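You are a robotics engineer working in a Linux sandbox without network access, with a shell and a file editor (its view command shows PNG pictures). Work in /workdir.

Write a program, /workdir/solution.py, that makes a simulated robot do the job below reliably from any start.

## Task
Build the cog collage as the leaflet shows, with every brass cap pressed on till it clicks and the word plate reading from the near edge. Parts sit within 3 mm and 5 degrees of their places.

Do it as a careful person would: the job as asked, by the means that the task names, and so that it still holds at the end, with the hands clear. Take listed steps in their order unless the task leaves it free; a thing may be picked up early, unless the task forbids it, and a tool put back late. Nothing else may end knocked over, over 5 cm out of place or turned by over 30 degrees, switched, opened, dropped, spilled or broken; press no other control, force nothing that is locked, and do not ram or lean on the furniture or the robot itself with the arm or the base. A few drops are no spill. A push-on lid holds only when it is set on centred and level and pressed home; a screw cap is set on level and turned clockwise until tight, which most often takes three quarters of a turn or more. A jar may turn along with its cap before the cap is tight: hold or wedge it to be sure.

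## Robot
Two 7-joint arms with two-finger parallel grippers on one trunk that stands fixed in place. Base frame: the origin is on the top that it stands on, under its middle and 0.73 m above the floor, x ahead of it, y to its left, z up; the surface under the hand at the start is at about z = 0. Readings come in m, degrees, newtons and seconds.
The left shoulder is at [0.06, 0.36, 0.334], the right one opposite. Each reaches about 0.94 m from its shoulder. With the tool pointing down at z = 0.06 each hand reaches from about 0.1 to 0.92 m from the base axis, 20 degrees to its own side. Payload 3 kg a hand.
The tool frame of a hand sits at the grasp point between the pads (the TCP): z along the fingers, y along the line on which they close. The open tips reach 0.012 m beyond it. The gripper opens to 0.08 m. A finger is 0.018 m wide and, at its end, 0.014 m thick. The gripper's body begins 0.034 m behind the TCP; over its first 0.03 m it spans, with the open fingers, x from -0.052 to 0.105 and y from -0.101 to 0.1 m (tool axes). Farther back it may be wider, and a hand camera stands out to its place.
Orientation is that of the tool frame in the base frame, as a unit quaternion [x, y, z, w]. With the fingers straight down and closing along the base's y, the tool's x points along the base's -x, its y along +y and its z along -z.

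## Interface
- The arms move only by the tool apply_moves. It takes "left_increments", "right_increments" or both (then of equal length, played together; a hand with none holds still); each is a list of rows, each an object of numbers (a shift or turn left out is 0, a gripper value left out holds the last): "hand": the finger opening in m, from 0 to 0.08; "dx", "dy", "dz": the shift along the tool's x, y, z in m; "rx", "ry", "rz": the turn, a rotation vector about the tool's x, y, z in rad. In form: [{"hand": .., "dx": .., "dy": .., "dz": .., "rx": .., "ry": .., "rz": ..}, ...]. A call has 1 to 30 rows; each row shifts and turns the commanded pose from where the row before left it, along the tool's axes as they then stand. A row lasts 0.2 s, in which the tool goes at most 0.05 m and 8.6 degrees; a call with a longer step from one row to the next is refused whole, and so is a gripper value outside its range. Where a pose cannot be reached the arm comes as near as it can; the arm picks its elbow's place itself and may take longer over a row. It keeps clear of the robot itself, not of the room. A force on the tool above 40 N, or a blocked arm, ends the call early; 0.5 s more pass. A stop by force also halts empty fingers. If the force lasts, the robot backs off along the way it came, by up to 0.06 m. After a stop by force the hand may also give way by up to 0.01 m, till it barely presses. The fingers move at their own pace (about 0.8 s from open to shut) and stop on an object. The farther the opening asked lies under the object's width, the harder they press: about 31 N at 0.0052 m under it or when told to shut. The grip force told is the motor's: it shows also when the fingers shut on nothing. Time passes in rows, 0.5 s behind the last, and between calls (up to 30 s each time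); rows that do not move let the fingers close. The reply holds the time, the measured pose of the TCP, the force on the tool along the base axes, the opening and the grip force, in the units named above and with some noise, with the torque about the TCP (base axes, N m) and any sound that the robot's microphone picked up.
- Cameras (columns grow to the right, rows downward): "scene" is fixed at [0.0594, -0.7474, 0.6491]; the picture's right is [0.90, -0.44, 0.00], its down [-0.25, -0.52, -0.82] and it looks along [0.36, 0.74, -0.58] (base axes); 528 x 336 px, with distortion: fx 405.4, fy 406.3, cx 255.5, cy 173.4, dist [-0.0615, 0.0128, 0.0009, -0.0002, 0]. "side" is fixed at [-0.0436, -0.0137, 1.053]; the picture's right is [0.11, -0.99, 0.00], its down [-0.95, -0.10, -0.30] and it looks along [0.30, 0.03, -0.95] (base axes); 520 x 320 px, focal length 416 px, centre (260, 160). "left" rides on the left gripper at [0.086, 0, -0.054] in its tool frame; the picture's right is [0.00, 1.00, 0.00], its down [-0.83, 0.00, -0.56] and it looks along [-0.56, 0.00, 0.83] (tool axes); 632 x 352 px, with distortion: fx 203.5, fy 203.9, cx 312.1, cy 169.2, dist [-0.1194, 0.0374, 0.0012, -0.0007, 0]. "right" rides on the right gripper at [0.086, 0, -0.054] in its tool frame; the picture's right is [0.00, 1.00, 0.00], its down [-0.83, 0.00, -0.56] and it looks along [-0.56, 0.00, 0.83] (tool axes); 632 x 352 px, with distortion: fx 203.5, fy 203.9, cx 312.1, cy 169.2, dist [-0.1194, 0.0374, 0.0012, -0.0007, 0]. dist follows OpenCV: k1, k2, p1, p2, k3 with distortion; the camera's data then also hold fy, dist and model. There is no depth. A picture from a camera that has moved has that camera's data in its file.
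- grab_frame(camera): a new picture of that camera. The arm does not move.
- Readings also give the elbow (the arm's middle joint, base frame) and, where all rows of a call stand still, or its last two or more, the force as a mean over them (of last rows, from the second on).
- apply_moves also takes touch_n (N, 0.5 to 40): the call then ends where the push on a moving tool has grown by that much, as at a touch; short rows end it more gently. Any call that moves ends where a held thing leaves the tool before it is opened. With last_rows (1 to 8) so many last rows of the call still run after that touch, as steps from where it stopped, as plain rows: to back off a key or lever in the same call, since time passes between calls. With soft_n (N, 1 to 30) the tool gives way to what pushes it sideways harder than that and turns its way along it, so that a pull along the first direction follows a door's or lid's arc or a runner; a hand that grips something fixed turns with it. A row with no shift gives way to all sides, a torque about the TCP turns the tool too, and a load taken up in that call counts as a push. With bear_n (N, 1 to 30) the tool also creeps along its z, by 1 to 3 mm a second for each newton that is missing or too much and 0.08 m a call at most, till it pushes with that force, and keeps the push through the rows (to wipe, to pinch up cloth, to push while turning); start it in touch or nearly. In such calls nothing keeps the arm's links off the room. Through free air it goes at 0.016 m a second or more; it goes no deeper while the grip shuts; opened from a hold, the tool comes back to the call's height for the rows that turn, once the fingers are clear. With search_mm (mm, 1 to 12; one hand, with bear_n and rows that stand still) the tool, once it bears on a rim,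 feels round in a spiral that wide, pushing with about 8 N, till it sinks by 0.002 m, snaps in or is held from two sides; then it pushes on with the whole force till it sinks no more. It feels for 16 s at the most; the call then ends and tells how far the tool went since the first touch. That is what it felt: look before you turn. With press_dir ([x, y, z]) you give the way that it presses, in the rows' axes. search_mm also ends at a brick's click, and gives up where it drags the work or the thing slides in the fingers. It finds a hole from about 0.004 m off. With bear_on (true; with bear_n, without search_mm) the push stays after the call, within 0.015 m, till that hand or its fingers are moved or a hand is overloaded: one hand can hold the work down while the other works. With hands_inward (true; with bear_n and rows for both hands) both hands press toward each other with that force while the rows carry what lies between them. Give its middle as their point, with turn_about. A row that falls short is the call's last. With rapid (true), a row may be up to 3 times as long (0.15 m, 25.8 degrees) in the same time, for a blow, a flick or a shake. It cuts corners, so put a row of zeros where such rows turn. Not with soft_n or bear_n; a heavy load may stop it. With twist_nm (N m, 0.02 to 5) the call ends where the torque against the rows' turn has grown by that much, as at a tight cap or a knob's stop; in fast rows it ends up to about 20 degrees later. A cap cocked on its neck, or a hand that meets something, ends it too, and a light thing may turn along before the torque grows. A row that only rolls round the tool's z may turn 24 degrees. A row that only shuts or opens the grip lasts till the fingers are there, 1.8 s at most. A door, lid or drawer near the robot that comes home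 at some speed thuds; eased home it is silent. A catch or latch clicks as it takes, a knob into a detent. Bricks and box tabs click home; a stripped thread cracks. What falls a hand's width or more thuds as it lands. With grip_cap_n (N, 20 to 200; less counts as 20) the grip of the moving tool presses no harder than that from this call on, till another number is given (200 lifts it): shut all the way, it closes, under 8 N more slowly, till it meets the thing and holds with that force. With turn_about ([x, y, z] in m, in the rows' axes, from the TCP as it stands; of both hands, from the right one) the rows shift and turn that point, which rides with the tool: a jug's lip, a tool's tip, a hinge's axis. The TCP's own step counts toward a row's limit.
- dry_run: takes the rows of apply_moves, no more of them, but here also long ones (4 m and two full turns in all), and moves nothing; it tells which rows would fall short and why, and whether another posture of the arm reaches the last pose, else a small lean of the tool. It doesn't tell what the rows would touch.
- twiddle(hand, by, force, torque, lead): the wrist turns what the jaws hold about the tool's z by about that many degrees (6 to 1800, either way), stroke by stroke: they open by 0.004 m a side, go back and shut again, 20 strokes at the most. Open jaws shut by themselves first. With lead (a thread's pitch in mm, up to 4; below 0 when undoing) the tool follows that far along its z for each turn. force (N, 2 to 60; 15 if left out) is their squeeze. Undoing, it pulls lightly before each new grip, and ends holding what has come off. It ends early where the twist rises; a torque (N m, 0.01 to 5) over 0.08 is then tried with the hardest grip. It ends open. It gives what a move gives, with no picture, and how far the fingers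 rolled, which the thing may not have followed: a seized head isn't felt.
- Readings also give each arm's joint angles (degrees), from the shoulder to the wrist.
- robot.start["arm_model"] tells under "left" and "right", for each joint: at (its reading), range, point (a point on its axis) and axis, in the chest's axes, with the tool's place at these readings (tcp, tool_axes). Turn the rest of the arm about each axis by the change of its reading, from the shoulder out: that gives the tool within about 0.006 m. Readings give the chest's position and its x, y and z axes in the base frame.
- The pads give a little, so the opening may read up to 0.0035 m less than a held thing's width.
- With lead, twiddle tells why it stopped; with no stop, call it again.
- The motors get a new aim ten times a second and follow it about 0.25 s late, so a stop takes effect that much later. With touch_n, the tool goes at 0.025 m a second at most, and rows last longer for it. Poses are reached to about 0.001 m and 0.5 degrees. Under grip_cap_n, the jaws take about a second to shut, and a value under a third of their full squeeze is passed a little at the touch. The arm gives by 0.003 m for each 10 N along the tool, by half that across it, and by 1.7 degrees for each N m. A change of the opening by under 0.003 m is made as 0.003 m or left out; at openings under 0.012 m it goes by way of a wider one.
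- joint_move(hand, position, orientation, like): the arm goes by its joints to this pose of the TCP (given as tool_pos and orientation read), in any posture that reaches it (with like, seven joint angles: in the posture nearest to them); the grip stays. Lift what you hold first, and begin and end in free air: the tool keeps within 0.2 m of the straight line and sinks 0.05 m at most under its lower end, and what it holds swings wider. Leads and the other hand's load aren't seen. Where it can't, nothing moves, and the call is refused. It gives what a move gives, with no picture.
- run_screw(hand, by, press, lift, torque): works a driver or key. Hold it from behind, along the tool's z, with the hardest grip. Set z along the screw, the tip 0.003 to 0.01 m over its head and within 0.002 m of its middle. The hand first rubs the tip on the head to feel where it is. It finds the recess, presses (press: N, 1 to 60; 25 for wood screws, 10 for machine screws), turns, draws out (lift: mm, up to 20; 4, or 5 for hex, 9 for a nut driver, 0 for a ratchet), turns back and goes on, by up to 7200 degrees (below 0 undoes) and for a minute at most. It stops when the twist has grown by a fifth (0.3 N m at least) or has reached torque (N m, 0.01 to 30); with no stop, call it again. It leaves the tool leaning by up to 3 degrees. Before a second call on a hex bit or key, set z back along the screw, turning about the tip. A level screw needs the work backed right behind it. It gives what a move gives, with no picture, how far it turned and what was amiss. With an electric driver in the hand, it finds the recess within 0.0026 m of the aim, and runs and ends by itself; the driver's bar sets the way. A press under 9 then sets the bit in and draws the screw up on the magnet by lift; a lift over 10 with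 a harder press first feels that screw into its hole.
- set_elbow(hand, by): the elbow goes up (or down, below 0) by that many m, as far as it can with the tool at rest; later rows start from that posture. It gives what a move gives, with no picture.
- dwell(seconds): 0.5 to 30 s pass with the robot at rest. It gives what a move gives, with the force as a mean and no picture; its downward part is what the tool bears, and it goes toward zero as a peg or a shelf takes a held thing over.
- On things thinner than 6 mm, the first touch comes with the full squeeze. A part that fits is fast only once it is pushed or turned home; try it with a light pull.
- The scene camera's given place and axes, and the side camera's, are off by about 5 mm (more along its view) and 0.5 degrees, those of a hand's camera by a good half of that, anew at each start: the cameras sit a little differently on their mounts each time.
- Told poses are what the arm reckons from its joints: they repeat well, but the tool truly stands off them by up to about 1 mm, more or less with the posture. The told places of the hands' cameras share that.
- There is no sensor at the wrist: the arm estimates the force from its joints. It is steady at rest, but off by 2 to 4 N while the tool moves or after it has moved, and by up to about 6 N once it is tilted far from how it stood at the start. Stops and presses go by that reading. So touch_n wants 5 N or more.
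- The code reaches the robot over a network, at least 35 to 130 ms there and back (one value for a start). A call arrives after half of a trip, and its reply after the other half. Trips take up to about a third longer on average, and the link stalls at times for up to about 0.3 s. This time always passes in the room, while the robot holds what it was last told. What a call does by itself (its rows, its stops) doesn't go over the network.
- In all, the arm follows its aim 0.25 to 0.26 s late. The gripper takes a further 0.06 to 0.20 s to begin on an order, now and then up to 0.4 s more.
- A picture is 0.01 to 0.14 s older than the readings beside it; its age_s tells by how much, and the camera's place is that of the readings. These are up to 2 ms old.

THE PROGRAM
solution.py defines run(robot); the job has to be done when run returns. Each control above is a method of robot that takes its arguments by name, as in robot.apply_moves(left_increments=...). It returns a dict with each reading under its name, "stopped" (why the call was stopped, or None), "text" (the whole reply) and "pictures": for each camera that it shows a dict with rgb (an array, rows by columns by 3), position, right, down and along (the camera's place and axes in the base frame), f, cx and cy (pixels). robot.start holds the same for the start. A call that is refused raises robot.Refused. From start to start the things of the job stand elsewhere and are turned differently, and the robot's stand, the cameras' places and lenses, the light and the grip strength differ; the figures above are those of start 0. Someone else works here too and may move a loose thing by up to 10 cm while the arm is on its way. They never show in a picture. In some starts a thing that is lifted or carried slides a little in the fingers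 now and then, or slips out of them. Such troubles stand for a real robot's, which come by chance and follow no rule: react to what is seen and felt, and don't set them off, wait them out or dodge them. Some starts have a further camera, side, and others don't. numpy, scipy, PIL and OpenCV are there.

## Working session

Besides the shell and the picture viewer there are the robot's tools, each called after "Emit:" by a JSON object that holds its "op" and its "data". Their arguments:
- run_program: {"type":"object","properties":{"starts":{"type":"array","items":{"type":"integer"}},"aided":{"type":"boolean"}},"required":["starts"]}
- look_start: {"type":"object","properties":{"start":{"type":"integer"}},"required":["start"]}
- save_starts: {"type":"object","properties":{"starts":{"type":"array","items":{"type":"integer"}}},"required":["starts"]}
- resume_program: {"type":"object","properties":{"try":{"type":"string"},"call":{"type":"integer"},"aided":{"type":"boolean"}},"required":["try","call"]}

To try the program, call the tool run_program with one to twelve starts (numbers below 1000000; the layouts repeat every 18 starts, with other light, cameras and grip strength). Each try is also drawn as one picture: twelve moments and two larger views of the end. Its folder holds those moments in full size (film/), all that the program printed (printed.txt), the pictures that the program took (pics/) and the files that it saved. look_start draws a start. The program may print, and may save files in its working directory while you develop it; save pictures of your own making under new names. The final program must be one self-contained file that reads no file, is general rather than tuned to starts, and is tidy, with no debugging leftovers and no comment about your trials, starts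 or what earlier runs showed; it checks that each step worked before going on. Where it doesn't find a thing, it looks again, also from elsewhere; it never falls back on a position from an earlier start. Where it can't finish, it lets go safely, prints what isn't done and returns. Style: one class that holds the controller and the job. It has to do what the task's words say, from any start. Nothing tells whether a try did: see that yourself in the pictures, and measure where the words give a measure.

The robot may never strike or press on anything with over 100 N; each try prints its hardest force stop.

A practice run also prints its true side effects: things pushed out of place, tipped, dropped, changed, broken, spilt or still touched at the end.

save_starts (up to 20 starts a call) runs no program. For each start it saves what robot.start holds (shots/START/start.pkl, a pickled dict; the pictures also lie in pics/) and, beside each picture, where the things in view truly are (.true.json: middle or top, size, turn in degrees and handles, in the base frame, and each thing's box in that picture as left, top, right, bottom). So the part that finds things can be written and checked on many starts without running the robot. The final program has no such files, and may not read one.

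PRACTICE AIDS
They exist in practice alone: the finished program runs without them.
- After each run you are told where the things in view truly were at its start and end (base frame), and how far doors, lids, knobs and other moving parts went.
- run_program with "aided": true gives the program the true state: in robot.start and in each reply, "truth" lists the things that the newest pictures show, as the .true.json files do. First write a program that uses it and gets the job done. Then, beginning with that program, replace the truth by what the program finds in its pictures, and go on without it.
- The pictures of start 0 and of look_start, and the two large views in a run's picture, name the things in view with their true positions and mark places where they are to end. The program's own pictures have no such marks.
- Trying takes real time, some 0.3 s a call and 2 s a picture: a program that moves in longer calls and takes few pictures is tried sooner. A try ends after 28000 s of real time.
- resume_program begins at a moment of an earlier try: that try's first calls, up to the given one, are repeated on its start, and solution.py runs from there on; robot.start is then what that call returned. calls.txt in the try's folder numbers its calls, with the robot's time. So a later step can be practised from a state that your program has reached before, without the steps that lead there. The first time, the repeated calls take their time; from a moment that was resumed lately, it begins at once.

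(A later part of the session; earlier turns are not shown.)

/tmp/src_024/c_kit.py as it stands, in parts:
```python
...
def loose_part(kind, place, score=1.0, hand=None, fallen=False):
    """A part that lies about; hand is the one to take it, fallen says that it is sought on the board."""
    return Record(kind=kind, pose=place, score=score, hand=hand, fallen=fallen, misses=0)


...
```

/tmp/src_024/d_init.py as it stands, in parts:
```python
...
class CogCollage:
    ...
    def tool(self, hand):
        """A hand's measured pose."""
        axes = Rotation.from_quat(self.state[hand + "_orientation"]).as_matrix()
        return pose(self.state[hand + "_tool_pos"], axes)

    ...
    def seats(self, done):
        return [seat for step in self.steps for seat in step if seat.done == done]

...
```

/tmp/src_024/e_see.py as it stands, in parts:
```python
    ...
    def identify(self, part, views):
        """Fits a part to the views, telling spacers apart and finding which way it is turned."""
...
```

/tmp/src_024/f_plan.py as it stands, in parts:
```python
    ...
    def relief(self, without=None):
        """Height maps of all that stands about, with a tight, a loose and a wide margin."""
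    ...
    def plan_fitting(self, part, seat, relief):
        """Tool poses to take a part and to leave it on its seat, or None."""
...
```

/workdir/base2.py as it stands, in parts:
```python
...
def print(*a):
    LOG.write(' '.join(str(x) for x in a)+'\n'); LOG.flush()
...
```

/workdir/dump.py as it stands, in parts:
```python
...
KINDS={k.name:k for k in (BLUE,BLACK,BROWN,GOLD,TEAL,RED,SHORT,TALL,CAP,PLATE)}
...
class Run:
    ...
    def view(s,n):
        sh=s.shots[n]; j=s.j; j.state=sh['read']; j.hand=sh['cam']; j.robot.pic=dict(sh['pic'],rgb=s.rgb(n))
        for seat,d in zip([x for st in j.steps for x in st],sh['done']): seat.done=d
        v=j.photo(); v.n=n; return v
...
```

Emit:
{"op": "run_program", "data": {"starts": [70,71,72,73,74,75,76,77,78,79,80,81]}}

```text
start 70: the program did not end by itself; ended at 873 s after 554 calls; force stops 0; side effects: none; picture: runs/025_start70/film.png
truly, at the start (base frame, m): brown cog middle [0.41, -0.225, 0.018], turned -90.0 degrees; black cog middle [0.28, 0.231, 0.018], turned 134.0 degrees; blue cog middle [0.422, 0.265, 0.018], turned 105.0 degrees; teal cog middle [0.298, -0.186, 0.018], turned 86.0 degrees; short cog spacer middle [0.492, 0.228, 0.016], turned 156.0 degrees; gold cog middle [0.4, 0.195, 0.018], turned -22.0 degrees; short cog spacer middle [0.436, -0.086, 0.016], turned -67.0 degrees; red cog middle [0.32, -0.315, 0.018], turned -5.0 degrees; tall cog spacer middle [0.433, -0.405, 0.021], turned -85.0 degrees; black word plate middle [0.455, 0.06, 0.016], turned -86.0 degrees; brass post cap middle [0.239, 0.437, 0.007], turned 94.0 degrees; brass post cap middle [0.201, 0.304, 0.018], turned 167.0 degrees; brass post cap middle [0.37, 0.376, 0.018], turned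 -52.0 degrees; brass post cap middle [0.386, -0.302, 0.018], turned 54.0 degrees; brass post cap middle [0.346, -0.405, 0.018], turned 143.0 degrees; brass post cap middle [0.49, -0.435, 0.007], turned -148.0 degrees
truly, at the end (base frame, m): brown cog middle [0.332, 0.062, 0.03], turned -30.0 degrees; black cog middle [0.34, -0.049, 0.03], turned 126.0 degrees; blue cog middle [0.295, -0.094, 0.03], turned 60.0 degrees; teal cog middle [0.354, 0.004, 0.04], turned 90.0 degrees; short cog spacer middle [0.353, 0.004, 0.028], turned 128.0 degrees; gold cog middle [0.358, -0.094, 0.04], turned -65.0 degrees; short cog spacer middle [0.358, -0.094, 0.028], turned -76.0 degrees; red cog middle [0.308, 0.008, 0.05], turned 90.0 degrees; tall cog spacer middle [0.308, 0.008, 0.033], turned -19.0 degrees; black word plate middle [0.455, 0.06, 0.016], turned -86.0 degrees; brass post cap middle [0.239, 0.437, 0.007], turned 94.0 degrees; brass post cap middle [0.201, 0.304, 0.018], turned 167.0 degrees; brass post cap middle [0.37, 0.376, 0.018], turned -52.0 degrees; brass post cap middle [0.358, -0.094, 0.055], turned 85.0 degrees; brass post cap middle [0.34, -0.048, 0.045], turned -163.0 degrees; brass post cap middle [0.294, -0.094, 0.045], turned -108.0 degrees

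start 71: the program ran to its end; ended at 1185 s after 714 calls; force stops 0; side effects: none; picture: runs/025_start71/film.png
truly, at the start (base frame, m): brown cog middle [0.41, -0.225, 0.018], turned -90.0 degrees; black cog middle [0.2, 0.216, 0.018], turned -45.0 degrees; blue cog middle [0.451, 0.248, 0.018], turned -54.0 degrees; teal cog middle [0.246, -0.19, 0.018], turned 131.0 degrees; short cog spacer middle [0.473, 0.001, 0.016], turned -96.0 degrees; gold cog middle [0.345, 0.211, 0.018], turned 51.0 degrees; short cog spacer middle [0.466, 0.188, 0.016], turned -87.0 degrees; red cog middle [0.32, -0.315, 0.018], turned -5.0 degrees; tall cog spacer middle [0.48, -0.346, 0.021], turned -114.0 degrees; black word plate middle [0.481, 0.09, 0.016], turned -100.0 degrees; brass post cap middle [0.276, 0.386, 0.018], turned -4.0 degrees; brass post cap middle [0.243, 0.322, 0.018], turned -2.0 degrees; brass post cap middle [0.311, 0.373, 0.018], turned -111.0 degrees; brass post cap middle [0.373, -0.353, 0.018], turned 5.0 degrees; brass post cap middle [0.435, -0.377, 0.018], turned 163.0 degrees; brass post cap middle [0.456, -0.3, 0.018], turned 3.0 degrees
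truly, at the end (base frame, m): brown cog middle [0.332, 0.062, 0.03], turned -30.0 degrees; black cog middle [0.34, -0.048, 0.03], turned -17.0 degrees; blue cog middle [0.294, -0.094, 0.03], turned -92.0 degrees; teal cog middle [0.354, 0.004, 0.04], turned -180.0 degrees; short cog spacer middle [0.358, -0.095, 0.028], turned -155.0 degrees; gold cog middle [0.358, -0.094, 0.04], turned 15.0 degrees; red cog middle [0.308, 0.007, 0.05], turned 90.0 degrees; tall cog spacer middle [0.307, 0.007, 0.033], turned -70.0 degrees; black word plate middle [0.252, 0.012, 0.028], turned -90.0 degrees; brass post cap middle [0.308, 0.008, 0.065], turned -72.0 degrees; brass post cap middle [0.332, 0.062, 0.045], turned -17.0 degrees; brass post cap middle [0.354, 0.004, 0.055], turned -170.0 degrees; brass post cap middle [0.34, -0.048, 0.045], turned 50.0 degrees; brass post cap middle [0.358, -0.094, 0.055], turned -152.0 degrees; brass post cap middle [0.294, -0.094, 0.045], turned 48.0 degrees; teal t-shirt middle [0.158, -0.688, 0.022], its own corners (two of the hem, then the upper outer ends) [[0.106, -0.695, 0.005], [0.125, -0.686, 0.002], [0.195, -0.745, 0.001], [0.073, -0.61, 0.001]], the middle of its top edge [0.206, -0.643, 0.002], 23% lying open

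start 72: the program did not end by itself; ended at 929 s after 601 calls; force stops 0; side effects: none; picture: runs/025_start72/film.png
truly, at the start (base frame, m): brown cog middle [0.41, -0.225, 0.018], turned -90.0 degrees; black cog middle [0.215, 0.237, 0.018], turned 89.0 degrees; blue cog middle [0.395, 0.29, 0.018], turned -56.0 degrees; teal cog middle [0.233, -0.208, 0.018], turned 140.0 degrees; short cog spacer middle [0.423, -0.014, 0.016], turned 143.0 degrees; gold cog middle [0.437, 0.199, 0.018], turned -115.0 degrees; short cog spacer middle [0.465, -0.068, 0.016], turned 51.0 degrees; red cog middle [0.334, -0.323, 0.018], turned -62.0 degrees; tall cog spacer middle [0.306, -0.169, 0.021], turned 144.0 degrees; black word plate middle [0.456, 0.082, 0.016], turned 56.0 degrees; brass post cap middle [0.286, 0.28, 0.018], turned -172.0 degrees; brass post cap middle [0.338, 0.337, 0.018], turned -58.0 degrees; brass post cap middle [0.392, -0.331, 0.018], turned -88.0 degrees; brass post cap middle [0.434, -0.387, 0.018], turned -73.0 degrees; brass post cap middle [0.501, -0.322, 0.018], turned -147.0 degrees; collage leaflet middle [0.617, -0.014, 0.133], turned -90.0 degrees
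truly, at the end (base frame, m): brown cog middle [0.333, 0.062, 0.03], turned -30.0 degrees; black cog middle [0.34, -0.048, 0.03], turned 54.0 degrees; blue cog middle [0.295, -0.094, 0.03], turned -91.0 degrees; teal cog middle [0.354, 0.003, 0.04], turned -180.0 degrees; gold cog middle [0.359, -0.094, 0.04], turned -141.0 degrees; short cog spacer middle [0.354, 0.004, 0.028], turned 113.0 degrees; red cog middle [0.309, 0.007, 0.05], turned -90.0 degrees; tall cog spacer middle [0.309, 0.008, 0.033], turned 159.0 degrees; black word plate middle [0.456, 0.082, 0.016], turned 56.0 degrees; brass post cap middle [0.254, 0.433, 0.007], turned -105.0 degrees; brass post cap middle [0.308, 0.008, 0.065], turned 158.0 degrees; brass post cap middle [0.332, 0.062, 0.045], turned -104.0 degrees; brass post cap middle [0.358, -0.094, 0.055], turned -58.0 degrees; brass post cap middle [0.294, -0.094, 0.045], turned -12.0 degrees; brass post cap middle [0.34, -0.048, 0.045], turned -101.0 degrees; cog collage board middle [0.31, -0.01, 0.038], turned -90.0 degrees

start 73: the program ran to its end; ended at 1262 s after 774 calls; force stops 0; side effects: none; picture: runs/025_start73/film.png
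truly, at the start (base frame, m): brown cog middle [0.41, -0.125, 0.018], turned -90.0 degrees; black cog middle [0.255, 0.347, 0.018], turned 15.0 degrees; blue cog middle [0.347, 0.379, 0.018], turned 121.0 degrees; teal cog middle [0.223, -0.112, 0.018], turned -57.0 degrees; short cog spacer middle [0.492, 0.059, 0.016], turned -78.0 degrees; gold cog middle [0.436, 0.307, 0.018], turned -137.0 degrees; short cog spacer middle [0.436, -0.005, 0.016], turned 18.0 degrees; red cog middle [0.362, -0.246, 0.018], turned -180.0 degrees; tall cog spacer middle [0.477, -0.152, 0.021], turned 160.0 degrees; black word plate middle [0.477, 0.187, 0.016], turned 105.0 degrees; brass post cap middle [0.171, 0.456, 0.007], turned -16.0 degrees; brass post cap middle [0.251, 0.422, 0.018], turned 22.0 degrees; brass post cap middle [0.311, 0.486, 0.018], turned 3.0 degrees; brass post cap middle [0.384, -0.19, 0.018], turned 5.0 degrees; brass post cap middle [0.423, -0.297, 0.018], turned 25.0 degrees; brass post cap middle [0.455, -0.29, 0.018], turned 92.0 degrees
truly, at the end (base frame, m): brown cog middle [0.331, 0.162, 0.03], turned -90.0 degrees; black cog middle [0.34, 0.052, 0.03], turned -18.0 degrees; blue cog middle [0.294, 0.006, 0.03], turned 58.0 degrees; teal cog middle [0.353, 0.104, 0.04], turned -90.0 degrees; short cog spacer middle [0.354, 0.104, 0.028], turned -3.0 degrees; gold cog middle [0.358, 0.006, 0.04], turned -167.0 degrees; short cog spacer middle [0.357, 0.006, 0.028], turned -7.0 degrees; red cog middle [0.307, 0.108, 0.05], turned -90.0 degrees; tall cog spacer middle [0.308, 0.108, 0.033], turned 160.0 degrees; black word plate middle [0.251, 0.112, 0.028], turned -90.0 degrees; brass post cap middle [0.308, 0.108, 0.065], turned -93.0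 degrees; brass post cap middle [0.332, 0.162, 0.045], turned -40.0 degrees; brass post cap middle [0.354, 0.104, 0.055], turned -42.0 degrees; brass post cap middle [0.294, 0.006, 0.045], turned 35.0 degrees; brass post cap middle [0.358, 0.006, 0.055], turned 70.0 degrees; brass post cap middle [0.34, 0.052, 0.045], turned 152.0 degrees

start 74: the program ran to its end; ended at 1297 s after 757 calls; force stops 0; side effects: none; picture: runs/025_start74/film.png
truly, at the start (base frame, m): brown cog middle [0.407, -0.296, 0.018], turned 170.0 degrees; black cog middle [0.166, 0.105, 0.013], turned 27.0 degrees; blue cog middle [0.33, 0.172, 0.018], turned 164.0 degrees; teal cog middle [0.242, -0.339, 0.018], turned -72.0 degrees; short cog spacer middle [0.494, 0.03, 0.016], turned 172.0 degrees; gold cog middle [0.375, 0.069, 0.018], turned -54.0 degrees; short cog spacer middle [0.418, -0.221, 0.016], turned -173.0 degrees; red cog middle [0.309, -0.445, 0.018], turned 114.0 degrees; tall cog spacer middle [0.48, -0.382, 0.021], turned -92.0 degrees; black word plate middle [0.455, -0.04, 0.016], turned -86.0 degrees; brass post cap middle [0.156, 0.279, 0.007], turned -37.0 degrees; brass post cap middle [0.176, 0.196, 0.007], turned 150.0 degrees; brass post cap middle [0.305, 0.25, 0.018], turned -90.0 degrees; brass post cap middle [0.44, -0.402, 0.018], turned 34.0 degrees; brass post cap middle [0.43, -0.494, 0.018], turned 88.0 degrees; brass post cap middle [0.485, -0.454, 0.018], turned 151.0 degrees
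truly, at the end (base frame, m): brown cog middle [0.332, -0.038, 0.03], turned -149.0 degrees; black cog middle [0.34, -0.149, 0.03], turned 54.0 degrees; blue cog middle [0.295, -0.194, 0.03], turned 120.0 degrees; teal cog middle [0.355, -0.096, 0.04], turned -92.0 degrees; short cog spacer middle [0.354, -0.097, 0.028], turned 106.0 degrees; gold cog middle [0.358, -0.195, 0.04], turned -65.0 degrees; short cog spacer middle [0.358, -0.194, 0.028], turned 124.0 degrees; red cog middle [0.308, -0.093, 0.05], turned -89.0 degrees; tall cog spacer middle [0.308, -0.092, 0.033], turned -107.0 degrees; black word plate middle [0.252, -0.088, 0.028], turned -90.0 degrees; brass post cap middle [0.332, -0.038, 0.045], turned -41.0 degrees; brass post cap middle [0.308, -0.092, 0.065], turned 142.0 degrees; brass post cap middle [0.354, -0.096, 0.055], turned -120.0 degrees; brass post cap middle [0.34, -0.148, 0.045], turned 81.0 degrees; brass post cap middle [0.294, -0.194, 0.045], turned 89.0 degrees; brass post cap middle [0.358, -0.194, 0.055], turned -164.0 degrees

start 75: the program ran to its end; ended at 1220 s after 741 calls; force stops 0; side effects: none; picture: runs/025_start75/film.png
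truly, at the start (base frame, m): brown cog middle [0.41, -0.225, 0.018], turned -90.0 degrees; black cog middle [0.212, 0.18, 0.018], turned 12.0 degrees; blue cog middle [0.435, 0.269, 0.018], turned -147.0 degrees; teal cog middle [0.215, -0.278, 0.018], turned -90.0 degrees; short cog spacer middle [0.424, -0.025, 0.016], turned -10.0 degrees; gold cog middle [0.432, 0.163, 0.018], turned -95.0 degrees; short cog spacer middle [0.429, -0.099, 0.016], turned -11.0 degrees; red cog middle [0.32, -0.315, 0.018], turned -5.0 degrees; tall cog spacer middle [0.376, -0.305, 0.021], turned 64.0 degrees; black word plate middle [0.455, 0.06, 0.016], turned -86.0 degrees; brass post cap middle [0.186, 0.342, 0.007], turned 180.0 degrees; brass post cap middle [0.215, 0.3, 0.018], turned 135.0 degrees; brass post cap middle [0.328, 0.37, 0.018], turned -73.0 degrees; brass post cap middle [0.41, -0.32, 0.018], turned -90.0 degrees; brass post cap middle [0.368, -0.381, 0.018], turned -149.0 degrees; brass post cap middle [0.486, -0.312, 0.018], turned -22.0 degrees
truly, at the end (base frame, m): brown cog middle [0.332, 0.062, 0.03], turned -30.0 degrees; black cog middle [0.34, -0.047, 0.03], turned -19.0 degrees; blue cog middle [0.294, -0.093, 0.03], turned 150.0 degrees; teal cog middle [0.354, 0.004, 0.04], turned -90.0 degrees; gold cog middle [0.358, -0.094, 0.04], turned -117.0 degrees; red cog middle [0.308, 0.009, 0.05], turned 90.0 degrees; tall cog spacer middle [0.307, 0.009, 0.033], turned 7.0 degrees; black word plate middle [0.251, 0.012, 0.028], turned -90.0 degrees; brass post cap middle [0.308, 0.008, 0.065], turned 135.0 degrees; brass post cap middle [0.332, 0.062, 0.045], turned 128.0 degrees; brass post cap middle [0.354, 0.004, 0.055], turned -133.0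 degrees; brass post cap middle [0.294, -0.094, 0.045], turned -51.0 degrees; brass post cap middle [0.34, -0.048, 0.045], turned -104.0 degrees; brass post cap middle [0.358, -0.094, 0.055], turned 9.0 degrees; teal t-shirt middle [0.158, -0.688, 0.022], its own corners (two of the hem, then the upper outer ends) [[0.106, -0.695, 0.005], [0.125, -0.686, 0.002], [0.195, -0.745, 0.001], [0.073, -0.61, 0.001]], the middle of its top edge [0.206, -0.643, 0.002], 23% lying open

start 76: the program ran to its end; ended at 1253 s after 785 calls; force stops 0; side effects: none; picture: runs/025_start76/film.png
truly, at the start (base frame, m): brown cog middle [0.41, -0.225, 0.018], turned -90.0 degrees; black cog middle [0.219, 0.197, 0.018], turned -114.0 degrees; blue cog middle [0.388, 0.231, 0.018], turned 170.0 degrees; teal cog middle [0.219, -0.221, 0.018], turned 129.0 degrees; short cog spacer middle [0.463, 0.261, 0.016], turned -162.0 degrees; gold cog middle [0.439, 0.163, 0.018], turned -3.0 degrees; short cog spacer middle [0.457, -0.137, 0.016], turned -143.0 degrees; red cog middle [0.32, -0.315, 0.018], turned -5.0 degrees; tall cog spacer middle [0.488, -0.226, 0.021], turned 78.0 degrees; black word plate middle [0.455, 0.06, 0.016], turned -86.0 degrees; brass post cap middle [0.25, 0.426, 0.007], turned -11.0 degrees; brass post cap middle [0.197, 0.315, 0.018], turned -11.0 degrees; brass post cap middle [0.305, 0.35, 0.018], turned -90.0 degrees; brass post cap middle [0.394, -0.301, 0.018], turned 65.0 degrees; brass post cap middle [0.378, -0.395, 0.018], turned -46.0 degrees; brass post cap middle [0.541, -0.354, 0.007], turned 93.0 degrees
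truly, at the end (base frame, m): brown cog middle [0.332, 0.062, 0.03], turned -30.0 degrees; black cog middle [0.341, -0.048, 0.03], turned -89.0 degrees; blue cog middle [0.295, -0.094, 0.03], turned 120.0 degrees; teal cog middle [0.354, 0.004, 0.04], turned 90.0 degrees; short cog spacer middle [0.354, 0.004, 0.028], turned -162.0 degrees; gold cog middle [0.359, -0.094, 0.04], turned -37.0 degrees; short cog spacer middle [0.359, -0.094, 0.028], turned -116.0 degrees; red cog middle [0.308, 0.008, 0.05], turned 90.0 degrees; tall cog spacer middle [0.308, 0.008, 0.033], turned 110.0 degrees; black word plate middle [0.252, 0.012, 0.028], turned -90.0 degrees; brass post cap middle [0.308, 0.008, 0.065], turned -78.0 degrees; brass post cap middle [0.354, 0.004, 0.055], turned -29.0 degrees; brass post cap middle [0.332, 0.062, 0.045], turned -165.0 degrees; brass post cap middle [0.34, -0.048, 0.045], turned 95.0 degrees; brass post cap middle [0.358, -0.094, 0.055], turned -1.0 degrees; brass post cap middle [0.294, -0.094, 0.045], turned 140.0 degrees

start 77: the program ran to its end; ended at 1298 s after 790 calls; force stops 0; side effects: none; picture: runs/025_start77/film.png
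truly, at the start (base frame, m): brown cog middle [0.429, -0.221, 0.018], turned -175.0 degrees; black cog middle [0.228, 0.199, 0.018], turned -32.0 degrees; blue cog middle [0.32, 0.289, 0.018], turned 153.0 degrees; teal cog middle [0.243, -0.24, 0.018], turned -75.0 degrees; short cog spacer middle [0.447, -0.113, 0.016], turned -8.0 degrees; gold cog middle [0.43, 0.19, 0.018], turned 42.0 degrees; short cog spacer middle [0.419, -0.032, 0.016], turned -71.0 degrees; red cog middle [0.31, -0.371, 0.018], turned -169.0 degrees; tall cog spacer middle [0.496, -0.435, 0.008], turned -178.0 degrees; black word plate middle [0.455, 0.06, 0.016], turned -86.0 degrees; brass post cap middle [0.172, 0.376, 0.007], turned 4.0 degrees; brass post cap middle [0.252, 0.33, 0.018], turned -93.0 degrees; brass post cap middle [0.305, 0.35, 0.018], turned -90.0 degrees; brass post cap middle [0.415, -0.348, 0.018], turned 44.0 degrees; brass post cap middle [0.393, -0.392, 0.018], turned -163.0 degrees; brass post cap middle [0.475, -0.381, 0.018], turned -146.0 degrees
truly, at the end (base frame, m): brown cog middle [0.332, 0.062, 0.03], turned -150.0 degrees; black cog middle [0.34, -0.048, 0.03], turned -18.0 degrees; blue cog middle [0.295, -0.094, 0.03], turned 120.0 degrees; teal cog middle [0.354, 0.004, 0.04], turned -91.0 degrees; short cog spacer middle [0.358, -0.094, 0.028], turned 4.0 degrees; gold cog middle [0.358, -0.094, 0.04], turned 13.0 degrees; short cog spacer middle [0.354, 0.004, 0.028], turned -145.0 degrees; red cog middle [0.309, 0.008, 0.05], turned -90.0 degrees; tall cog spacer middle [0.308, 0.008, 0.033], turned -32.0 degrees; black word plate middle [0.252, 0.012, 0.028], turned -90.0 degrees; brass post cap middle [0.332, 0.062, 0.045], turned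 -39.0 degrees; brass post cap middle [0.308, 0.008, 0.065], turned -131.0 degrees; brass post cap middle [0.354, 0.004, 0.055], turned -135.0 degrees; brass post cap middle [0.358, -0.094, 0.055], turned 89.0 degrees; brass post cap middle [0.294, -0.094, 0.045], turned -117.0 degrees; brass post cap middle [0.34, -0.048, 0.045], turned -102.0 degrees

start 78: the program ran to its end; ended at 1175 s after 708 calls; force stops 0; side effects: none; picture: runs/025_start78/film.png
truly, at the start (base frame, m): brown cog middle [0.41, -0.225, 0.018], turned -90.0 degrees; black cog middle [0.23, 0.183, 0.018], turned -148.0 degrees; blue cog middle [0.362, 0.237, 0.018], turned 7.0 degrees; teal cog middle [0.296, -0.188, 0.018], turned 14.0 degrees; short cog spacer middle [0.447, -0.146, 0.016], turned 91.0 degrees; gold cog middle [0.431, 0.187, 0.018], turned 30.0 degrees; short cog spacer middle [0.472, -0.097, 0.016], turned 115.0 degrees; red cog middle [0.32, -0.315, 0.018], turned -5.0 degrees; tall cog spacer middle [0.481, -0.229, 0.021], turned 122.0 degrees; black word plate middle [0.455, 0.06, 0.016], turned -86.0 degrees; brass post cap middle [0.227, 0.341, 0.018], turned 85.0 degrees; brass post cap middle [0.157, 0.271, 0.007], turned -124.0 degrees; brass post cap middle [0.313, 0.379, 0.018], turned -161.0 degrees; brass post cap middle [0.41, -0.32, 0.018], turned -90.0 degrees; brass post cap middle [0.377, -0.335, 0.018], turned -100.0 degrees; brass post cap middle [0.498, -0.371, 0.018], turned 60.0 degrees
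truly, at the end (base frame, m): brown cog middle [0.333, 0.062, 0.03], turned -30.0 degrees; black cog middle [0.34, -0.048, 0.03], turned -162.0 degrees; blue cog middle [0.294, -0.094, 0.03], turned -30.0 degrees; teal cog middle [0.354, 0.004, 0.04], turned -1.0 degrees; short cog spacer middle [0.355, 0.004, 0.028], turned 136.0 degrees; gold cog middle [0.358, -0.093, 0.04], turned -12.0 degrees; short cog spacer middle [0.358, -0.094, 0.028], turned -155.0 degrees; red cog middle [0.309, 0.008, 0.05], turned 90.0 degrees; tall cog spacer middle [0.308, 0.008, 0.033], turned 149.0 degrees; black word plate middle [0.252, 0.012, 0.028], turned -90.0 degrees; brass post cap middle [0.308, 0.008, 0.065], turned 42.0 degrees; brass post cap middle [0.332, 0.062, 0.045], turned -90.0 degrees; brass post cap middle [0.354, 0.004, 0.055], turned 138.0 degrees; brass post cap middle [0.294, -0.094, 0.045], turned -46.0 degrees; brass post cap middle [0.358, -0.094, 0.055], turned -70.0 degrees; brass post cap middle [0.34, -0.048, 0.045], turned 105.0 degrees

start 79: the program ran to its end; ended at 1214 s after 755 calls; force stops 1, the hardest at 40 N; side effects: none; picture: runs/025_start79/film.png
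truly, at the start (base frame, m): brown cog middle [0.41, -0.225, 0.018], turned -90.0 degrees; black cog middle [0.217, 0.178, 0.018], turned 169.0 degrees; blue cog middle [0.412, 0.265, 0.018], turned 106.0 degrees; teal cog middle [0.187, -0.189, 0.016], turned 28.0 degrees; short cog spacer middle [0.489, -0.077, 0.016], turned -146.0 degrees; gold cog middle [0.439, 0.173, 0.018], turned -98.0 degrees; short cog spacer middle [0.387, 0.141, 0.016], turned 123.0 degrees; red cog middle [0.325, -0.35, 0.018], turned 141.0 degrees; tall cog spacer middle [0.493, -0.324, 0.021], turned 130.0 degrees; black word plate middle [0.455, 0.06, 0.016], turned -86.0 degrees; brass post cap middle [0.197, 0.36, 0.018], turned -137.0 degrees; brass post cap middle [0.187, 0.289, 0.007], turned 90.0 degrees; brass post cap middle [0.354, 0.356, 0.018], turned -26.0 degrees; brass post cap middle [0.416, -0.288, 0.018], turned 77.0 degrees; brass post cap middle [0.41, -0.37, 0.018], turned -90.0 degrees; brass post cap middle [0.482, -0.27, 0.018], turned -143.0 degrees
truly, at the end (base frame, m): brown cog middle [0.331, 0.062, 0.03], turned -29.0 degrees; black cog middle [0.34, -0.048, 0.03], turned -161.0 degrees; blue cog middle [0.294, -0.094, 0.03], turned 60.0 degrees; teal cog middle [0.354, 0.004, 0.04], turned 0.0 degrees; short cog spacer middle [0.358, -0.094, 0.028], turned -128.0 degrees; gold cog middle [0.357, -0.094, 0.04], turned -116.0 degrees; short cog spacer middle [0.353, 0.004, 0.028], turned 124.0 degrees; red cog middle [0.308, 0.007, 0.05], turned -90.0 degrees; tall cog spacer middle [0.308, 0.007, 0.033], turned 177.0 degrees; black word plate middle [0.251, 0.012, 0.028], turned -90.0 degrees; brass post cap middle [0.354, 0.004, 0.055], turned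 178.0 degrees; brass post cap middle [0.308, 0.008, 0.065], turned 168.0 degrees; brass post cap middle [0.332, 0.062, 0.045], turned -101.0 degrees; brass post cap middle [0.34, -0.048, 0.045], turned 108.0 degrees; brass post cap middle [0.358, -0.094, 0.055], turned -45.0 degrees; brass post cap middle [0.294, -0.094, 0.045], turned -113.0 degrees

start 80: the program did not end by itself; ended at 846 s after 543 calls; force stops 0; side effects: none; picture: runs/025_start80/film.png
truly, at the start (base frame, m): brown cog middle [0.39, -0.228, 0.018], turned 161.0 degrees; black cog middle [0.15, 0.235, 0.018], turned -5.0 degrees; blue cog middle [0.345, 0.34, 0.018], turned -56.0 degrees; teal cog middle [0.16, -0.136, 0.018], turned -160.0 degrees; short cog spacer middle [0.48, 0.286, 0.005], turned 92.0 degrees; gold cog middle [0.375, 0.248, 0.018], turned 96.0 degrees; short cog spacer middle [0.404, -0.071, 0.016], turned -52.0 degrees; red cog middle [0.253, -0.295, 0.018], turned -154.0 degrees; tall cog spacer middle [0.256, -0.214, 0.021], turned 93.0 degrees; black word plate middle [0.411, 0.079, 0.016], turned -50.0 degrees; brass post cap middle [0.191, 0.381, 0.018], turned -57.0 degrees; brass post cap middle [0.202, 0.306, 0.018], turned 82.0 degrees; brass post cap middle [0.315, -0.25, 0.018], turned 35.0 degrees; brass post cap middle [0.354, -0.396, 0.007], turned -6.0 degrees; brass post cap middle [0.415, -0.377, 0.007], turned 78.0 degrees; collage leaflet middle [0.563, 0.04, 0.133], turned -90.0 degrees
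truly, at the end (base frame, m): brown cog middle [0.282, 0.112, 0.03], turned -150.0 degrees; black cog middle [0.29, 0.002, 0.03], turned -18.0 degrees; blue cog middle [0.245, -0.044, 0.03], turned -120.0 degrees; teal cog middle [0.304, 0.054, 0.04], turned -180.0 degrees; short cog spacer middle [0.304, 0.054, 0.028], turned 31.0 degrees; gold cog middle [0.308, -0.044, 0.04], turned 65.0 degrees; short cog spacer middle [0.309, -0.043, 0.028], turned -36.0 degrees; red cog middle [0.258, 0.058, 0.05], turned -90.0 degrees; tall cog spacer middle [0.258, 0.058, 0.033], turned 123.0 degrees; black word plate middle [0.411, 0.079, 0.016], turned -50.0 degrees; brass post cap middle [0.191, 0.381, 0.018], turned -57.0 degrees; brass post cap middle [0.202, 0.306, 0.018], turned 82.0 degrees; brass post cap middle [0.294, 0.449, 0.007], turned -120.0 degrees; brass post cap middle [0.244, -0.044, 0.045], turned 65.0 degrees; brass post cap middle [0.308, -0.044, 0.055], turned -33.0 degrees; brass post cap middle [0.415, -0.377, 0.007], turned 78.0 degrees

start 81: the program ran to its end; ended at 1437 s after 865 calls; force stops 0; side effects: none; picture: runs/025_start81/film.png
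truly, at the start (base frame, m): brown cog middle [0.41, -0.225, 0.018], turned -90.0 degrees; black cog middle [0.222, 0.202, 0.018], turned 72.0 degrees; blue cog middle [0.36, 0.282, 0.018], turned 43.0 degrees; teal cog middle [0.212, -0.23, 0.018], turned 108.0 degrees; short cog spacer middle [0.455, -0.022, 0.016], turned 127.0 degrees; gold cog middle [0.437, 0.263, 0.018], turned -17.0 degrees; short cog spacer middle [0.478, 0.132, 0.016], turned -144.0 degrees; red cog middle [0.32, -0.315, 0.018], turned -5.0 degrees; tall cog spacer middle [0.494, -0.303, 0.021], turned -28.0 degrees; black word plate middle [0.455, 0.06, 0.016], turned -86.0 degrees; brass post cap middle [0.271, 0.425, 0.008], turned -19.0 degrees; brass post cap middle [0.182, 0.296, 0.007], turned -67.0 degrees; brass post cap middle [0.343, 0.344, 0.018], turned -152.0 degrees; brass post cap middle [0.394, -0.309, 0.018], turned -30.0 degrees; brass post cap middle [0.41, -0.37, 0.018], turned -90.0 degrees; brass post cap middle [0.496, -0.389, 0.018], turned 76.0 degrees
truly, at the end (base frame, m): brown cog middle [0.332, 0.062, 0.03], turned -30.0 degrees; black cog middle [0.341, -0.048, 0.03], turned 53.0 degrees; blue cog middle [0.295, -0.094, 0.03], turned -1.0 degrees; teal cog middle [0.354, 0.004, 0.04], turned 90.0 degrees; short cog spacer middle [0.359, -0.094, 0.028], turned 99.0 degrees; gold cog middle [0.359, -0.094, 0.04], turned -65.0 degrees; short cog spacer middle [0.355, 0.004, 0.028], turned 157.0 degrees; red cog middle [0.308, 0.008, 0.05], turned 90.0 degrees; tall cog spacer middle [0.308, 0.008, 0.033], turned 12.0 degrees; black word plate middle [0.253, 0.012, 0.028], turned -90.0 degrees; brass post cap middle [0.332, 0.062, 0.045], turned -158.0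 degrees; brass post cap middle [0.308, 0.008, 0.065], turned -94.0 degrees; brass post cap middle [0.354, 0.004, 0.055], turned 164.0 degrees; brass post cap middle [0.294, -0.094, 0.045], turned 14.0 degrees; brass post cap middle [0.358, -0.094, 0.055], turned -46.0 degrees; brass post cap middle [0.34, -0.048, 0.045], turned 120.0 degrees
```

```bash
cd /workdir; for s in 70 72 80; do echo == $s; ls -la --time-style=full-iso runs/025_start$s | head -20; echo printed:; cat runs/025_start$s/printed.txt | tail -20; tail -8 runs/025_start$s/calls.txt | cut -c1-260; ls -la --time-style=full-iso runs/025_start$s/pics | tail -3; done; df -h /workdir /tmp; free -g; nproc; du -sh runs
```

```text
== 70
total 1464
drwxr-xr-x   4 agent agent    4096 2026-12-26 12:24:41.746380450 +0000 .
drwxr-xr-x 100 agent agent    4096 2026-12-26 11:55:42.790380450 +0000 ..
-rw-r--r--   1 agent agent   12799 1970-01-01 00:00:00.000000000 +0000 calls.txt
drwxr-xr-x   2 agent agent    4096 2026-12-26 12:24:40.958380450 +0000 film
-rw-r--r--   1 agent agent 1374297 1970-01-01 00:00:00.000000000 +0000 film.png
drwxr-xr-x   2 agent agent   12288 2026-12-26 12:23:18.214380450 +0000 pics
-rw-r--r--   1 agent agent       0 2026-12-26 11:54:53.656415144 +0000 printed.txt
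-rw-r--r--   1 agent agent   79587 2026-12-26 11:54:53.223303818 +0000 solution.py
printed:
547 861.8 s grab_frame
548 862.5 s dry_run
549 868.1 s apply_moves
550 869.2 s apply_moves
551 869.5 s grab_frame
552 870.2 s dry_run
553 872.8 s apply_moves
554 873.3 s grab_frame
-rw-r--r-- 1 agent agent 279088 1970-01-01 00:00:00.000000000 +0000 603_left.png
-rw-r--r-- 1 agent agent    273 1970-01-01 00:00:00.000000000 +0000 607_left.json
-rw-r--r-- 1 agent agent 277499 1970-01-01 00:00:00.000000000 +0000 607_left.png
== 72
total 1420
drwxr-xr-x   4 agent agent    4096 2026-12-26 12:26:29.098380450 +0000 .
drwxr-xr-x 100 agent agent    4096 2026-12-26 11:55:42.790380450 +0000 ..
-rw-r--r--   1 agent agent   13904 1970-01-01 00:00:00.000000000 +0000 calls.txt
drwxr-xr-x   2 agent agent    4096 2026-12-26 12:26:28.826380450 +0000 film
-rw-r--r--   1 agent agent 1327134 1970-01-01 00:00:00.000000000 +0000 film.png
drwxr-xr-x   2 agent agent   12288 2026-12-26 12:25:35.698380450 +0000 pics
-rw-r--r--   1 agent agent       0 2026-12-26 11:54:16.918380450 +0000 printed.txt
-rw-r--r--   1 agent agent   79587 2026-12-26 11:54:16.421129803 +0000 solution.py
printed:
594 917.0 s grab_frame
595 917.7 s dry_run
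596 923.4 s apply_moves
597 924.4 s apply_moves
598 924.8 s grab_frame
599 925.3 s dry_run
600 928.6 s apply_moves
601 929.0 s grab_frame
-rw-r--r-- 1 agent agent 325141 1970-01-01 00:00:00.000000000 +0000 650_left.png
-rw-r--r-- 1 agent agent    268 1970-01-01 00:00:00.000000000 +0000 653_left.json
-rw-r--r-- 1 agent agent 325197 1970-01-01 00:00:00.000000000 +0000 653_left.png
== 80
total 1400
drwxr-xr-x   4 agent agent    4096 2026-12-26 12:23:47.826380450 +0000 .
drwxr-xr-x 100 agent agent    4096 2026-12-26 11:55:42.790380450 +0000 ..
-rw-r--r--   1 agent agent   12557 1970-01-01 00:00:00.000000000 +0000 calls.txt
drwxr-xr-x   2 agent agent    4096 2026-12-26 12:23:47.714380450 +0000 film
-rw-r--r--   1 agent agent 1309801 1970-01-01 00:00:00.000000000 +0000 film.png
drwxr-xr-x   2 agent agent   12288 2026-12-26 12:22:25.370380450 +0000 pics
-rw-r--r--   1 agent agent       0 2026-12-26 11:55:43.318217313 +0000 printed.txt
-rw-r--r--   1 agent agent   79587 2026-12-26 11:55:42.810092168 +0000 solution.py
printed:
536 835.5 s grab_frame
537 835.6 s dry_run
538 839.7 s apply_moves
539 840.5 s apply_moves
540 840.6 s grab_frame
541 840.8 s dry_run
542 845.4 s apply_moves
543 845.5 s grab_frame
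-rw-r--r-- 1 agent agent 216330 1970-01-01 00:00:00.000000000 +0000 592_right.png
-rw-r--r-- 1 agent agent    278 1970-01-01 00:00:00.000000000 +0000 595_right.json
-rw-r--r-- 1 agent agent 221234 1970-01-01 00:00:00.000000000 +0000 595_right.png
Filesystem      Size  Used Avail Use% Mounted on
/dev/vda        252G  9.7G   72G  12% /
/dev/vda        252G  9.7G   72G  12% /
               total        used        free      shared  buff/cache   available
Mem:               3           0           3           0           0           3
Swap:              0           0           0
2
7.9G	runs
```

View /workdir/runs/025_start70/film.png

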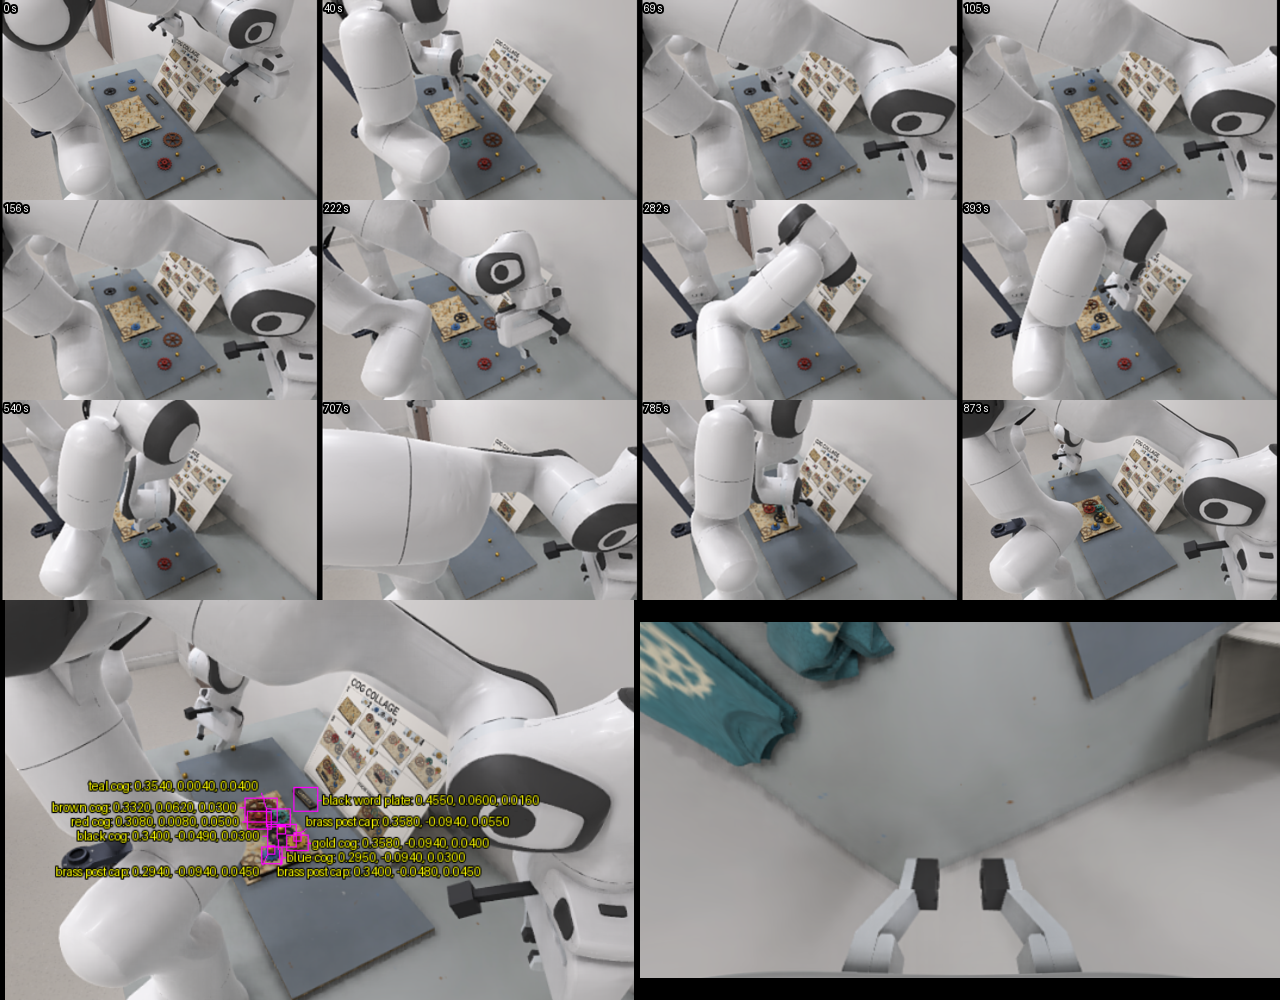

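```bash
cd /workdir && cat > t35.py <<'E'
from dump import *
r=Run('024_start62'); j=r.j; j.falls_short=lambda *a: None
tot=0
for e in r.events:
    if e[0] in KINDS and len(e[2])==2:
        V=[r.view(n) for n in e[2]]; part=loose_part(KINDS[e[0]],e[1]); j.loose=[]
        f=j.identify(part,V); part.pose=f.pose; part.kind=f.kind; j.aim[j.hand]=j.tool(j.hand)
        seat=[s for s in j.seats(False) if s.kind is part.kind][0]; p=j.plan_fitting(part,seat,j.relief())
        if p is not None:
            b=p[1]
            while b.base is not None: b=b.base
            tot+=b.nbytes/1e6; print(part.kind.name,'kept alive %.1f MB'%(b.nbytes/1e6))
print(tot)
E
OMP_NUM_THREADS=1 python t35.py; grep -l "plan_pushing" runs/*/log.txt | tr '\n' ' '; echo; grep -c "> plan_shifting" runs/02[0-4]*/log.txt | tr '\n' ' '; python -c "import scipy,numpy;print(scipy.__version__,numpy.__version__)"
```

```text
blue cog kept alive 1.2 MB
brown cog kept alive 0.6 MB
black cog kept alive 0.5 MB
short spacer kept alive 11.8 MB
short spacer kept alive 11.0 MB
tall spacer kept alive 11.5 MB
teal cog kept alive 0.4 MB
gold cog kept alive 1.4 MB
red cog kept alive 0.2 MB
cap kept alive 11.8 MB
cap kept alive 2.7 MB
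cap kept alive 11.8 MB
cap kept alive 11.8 MB
cap kept alive 11.8 MB
cap kept alive 11.8 MB
word plate kept alive 0.1 MB
100.292608
runs/010_start7/log.txt runs/011_start7/log.txt runs/012_start23/log.txt runs/012_start31/log.txt runs/012_start32/log.txt runs/013_start13/log.txt runs/013_start5/log.txt runs/017_start13/log.txt runs/017_start5/log.txt runs/018_start19/log.txt runs/018_start20/log.txt runs/018_start21/log.txt runs/018_start27/log.txt runs/018_start33/log.txt runs/018_start34/log.txt runs/019_start40/log.txt runs/019_start42/log.txt runs/019_start43/log.txt runs/020_start41/log.txt runs/020_start47/log.txt runs/020_start49/log.txt runs/020_start50/log.txt runs/020_start53/log.txt runs/021_start38/log.txt runs/021_start40/log.txt runs/021_start42/log.txt runs/022_start40/log.txt runs/022_start47/log.txt runs/022_start55/log.txt runs/022_start56/log.txt runs/022_start57/log.txt runs/024_start55/log.txt runs/024_start56/log.txt runs/024_start63/log.txt runs/024_start68/log.txt 
runs/020_start41/log.txt:7 runs/020_start47/log.txt:4 runs/020_start48/log.txt:5 runs/020_start49/log.txt:5 runs/020_start50/log.txt:6 runs/020_start53/log.txt:5 runs/021_start38/log.txt:6 runs/021_start40/log.txt:2 runs/021_start42/log.txt:5 runs/021_start47/log.txt:4 runs/022_start40/log.txt:8 runs/022_start47/log.txt:4 runs/022_start54/log.txt:3 runs/022_start55/log.txt:5 runs/022_start56/log.txt:6 runs/022_start57/log.txt:6 runs/024_start54/log.txt:3 runs/024_start55/log.txt:5 runs/024_start56/log.txt:6 runs/024_start62/log.txt:8 runs/024_start63/log.txt:9 runs/024_start68/log.txt:9 1.16.1 2.3.5
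```

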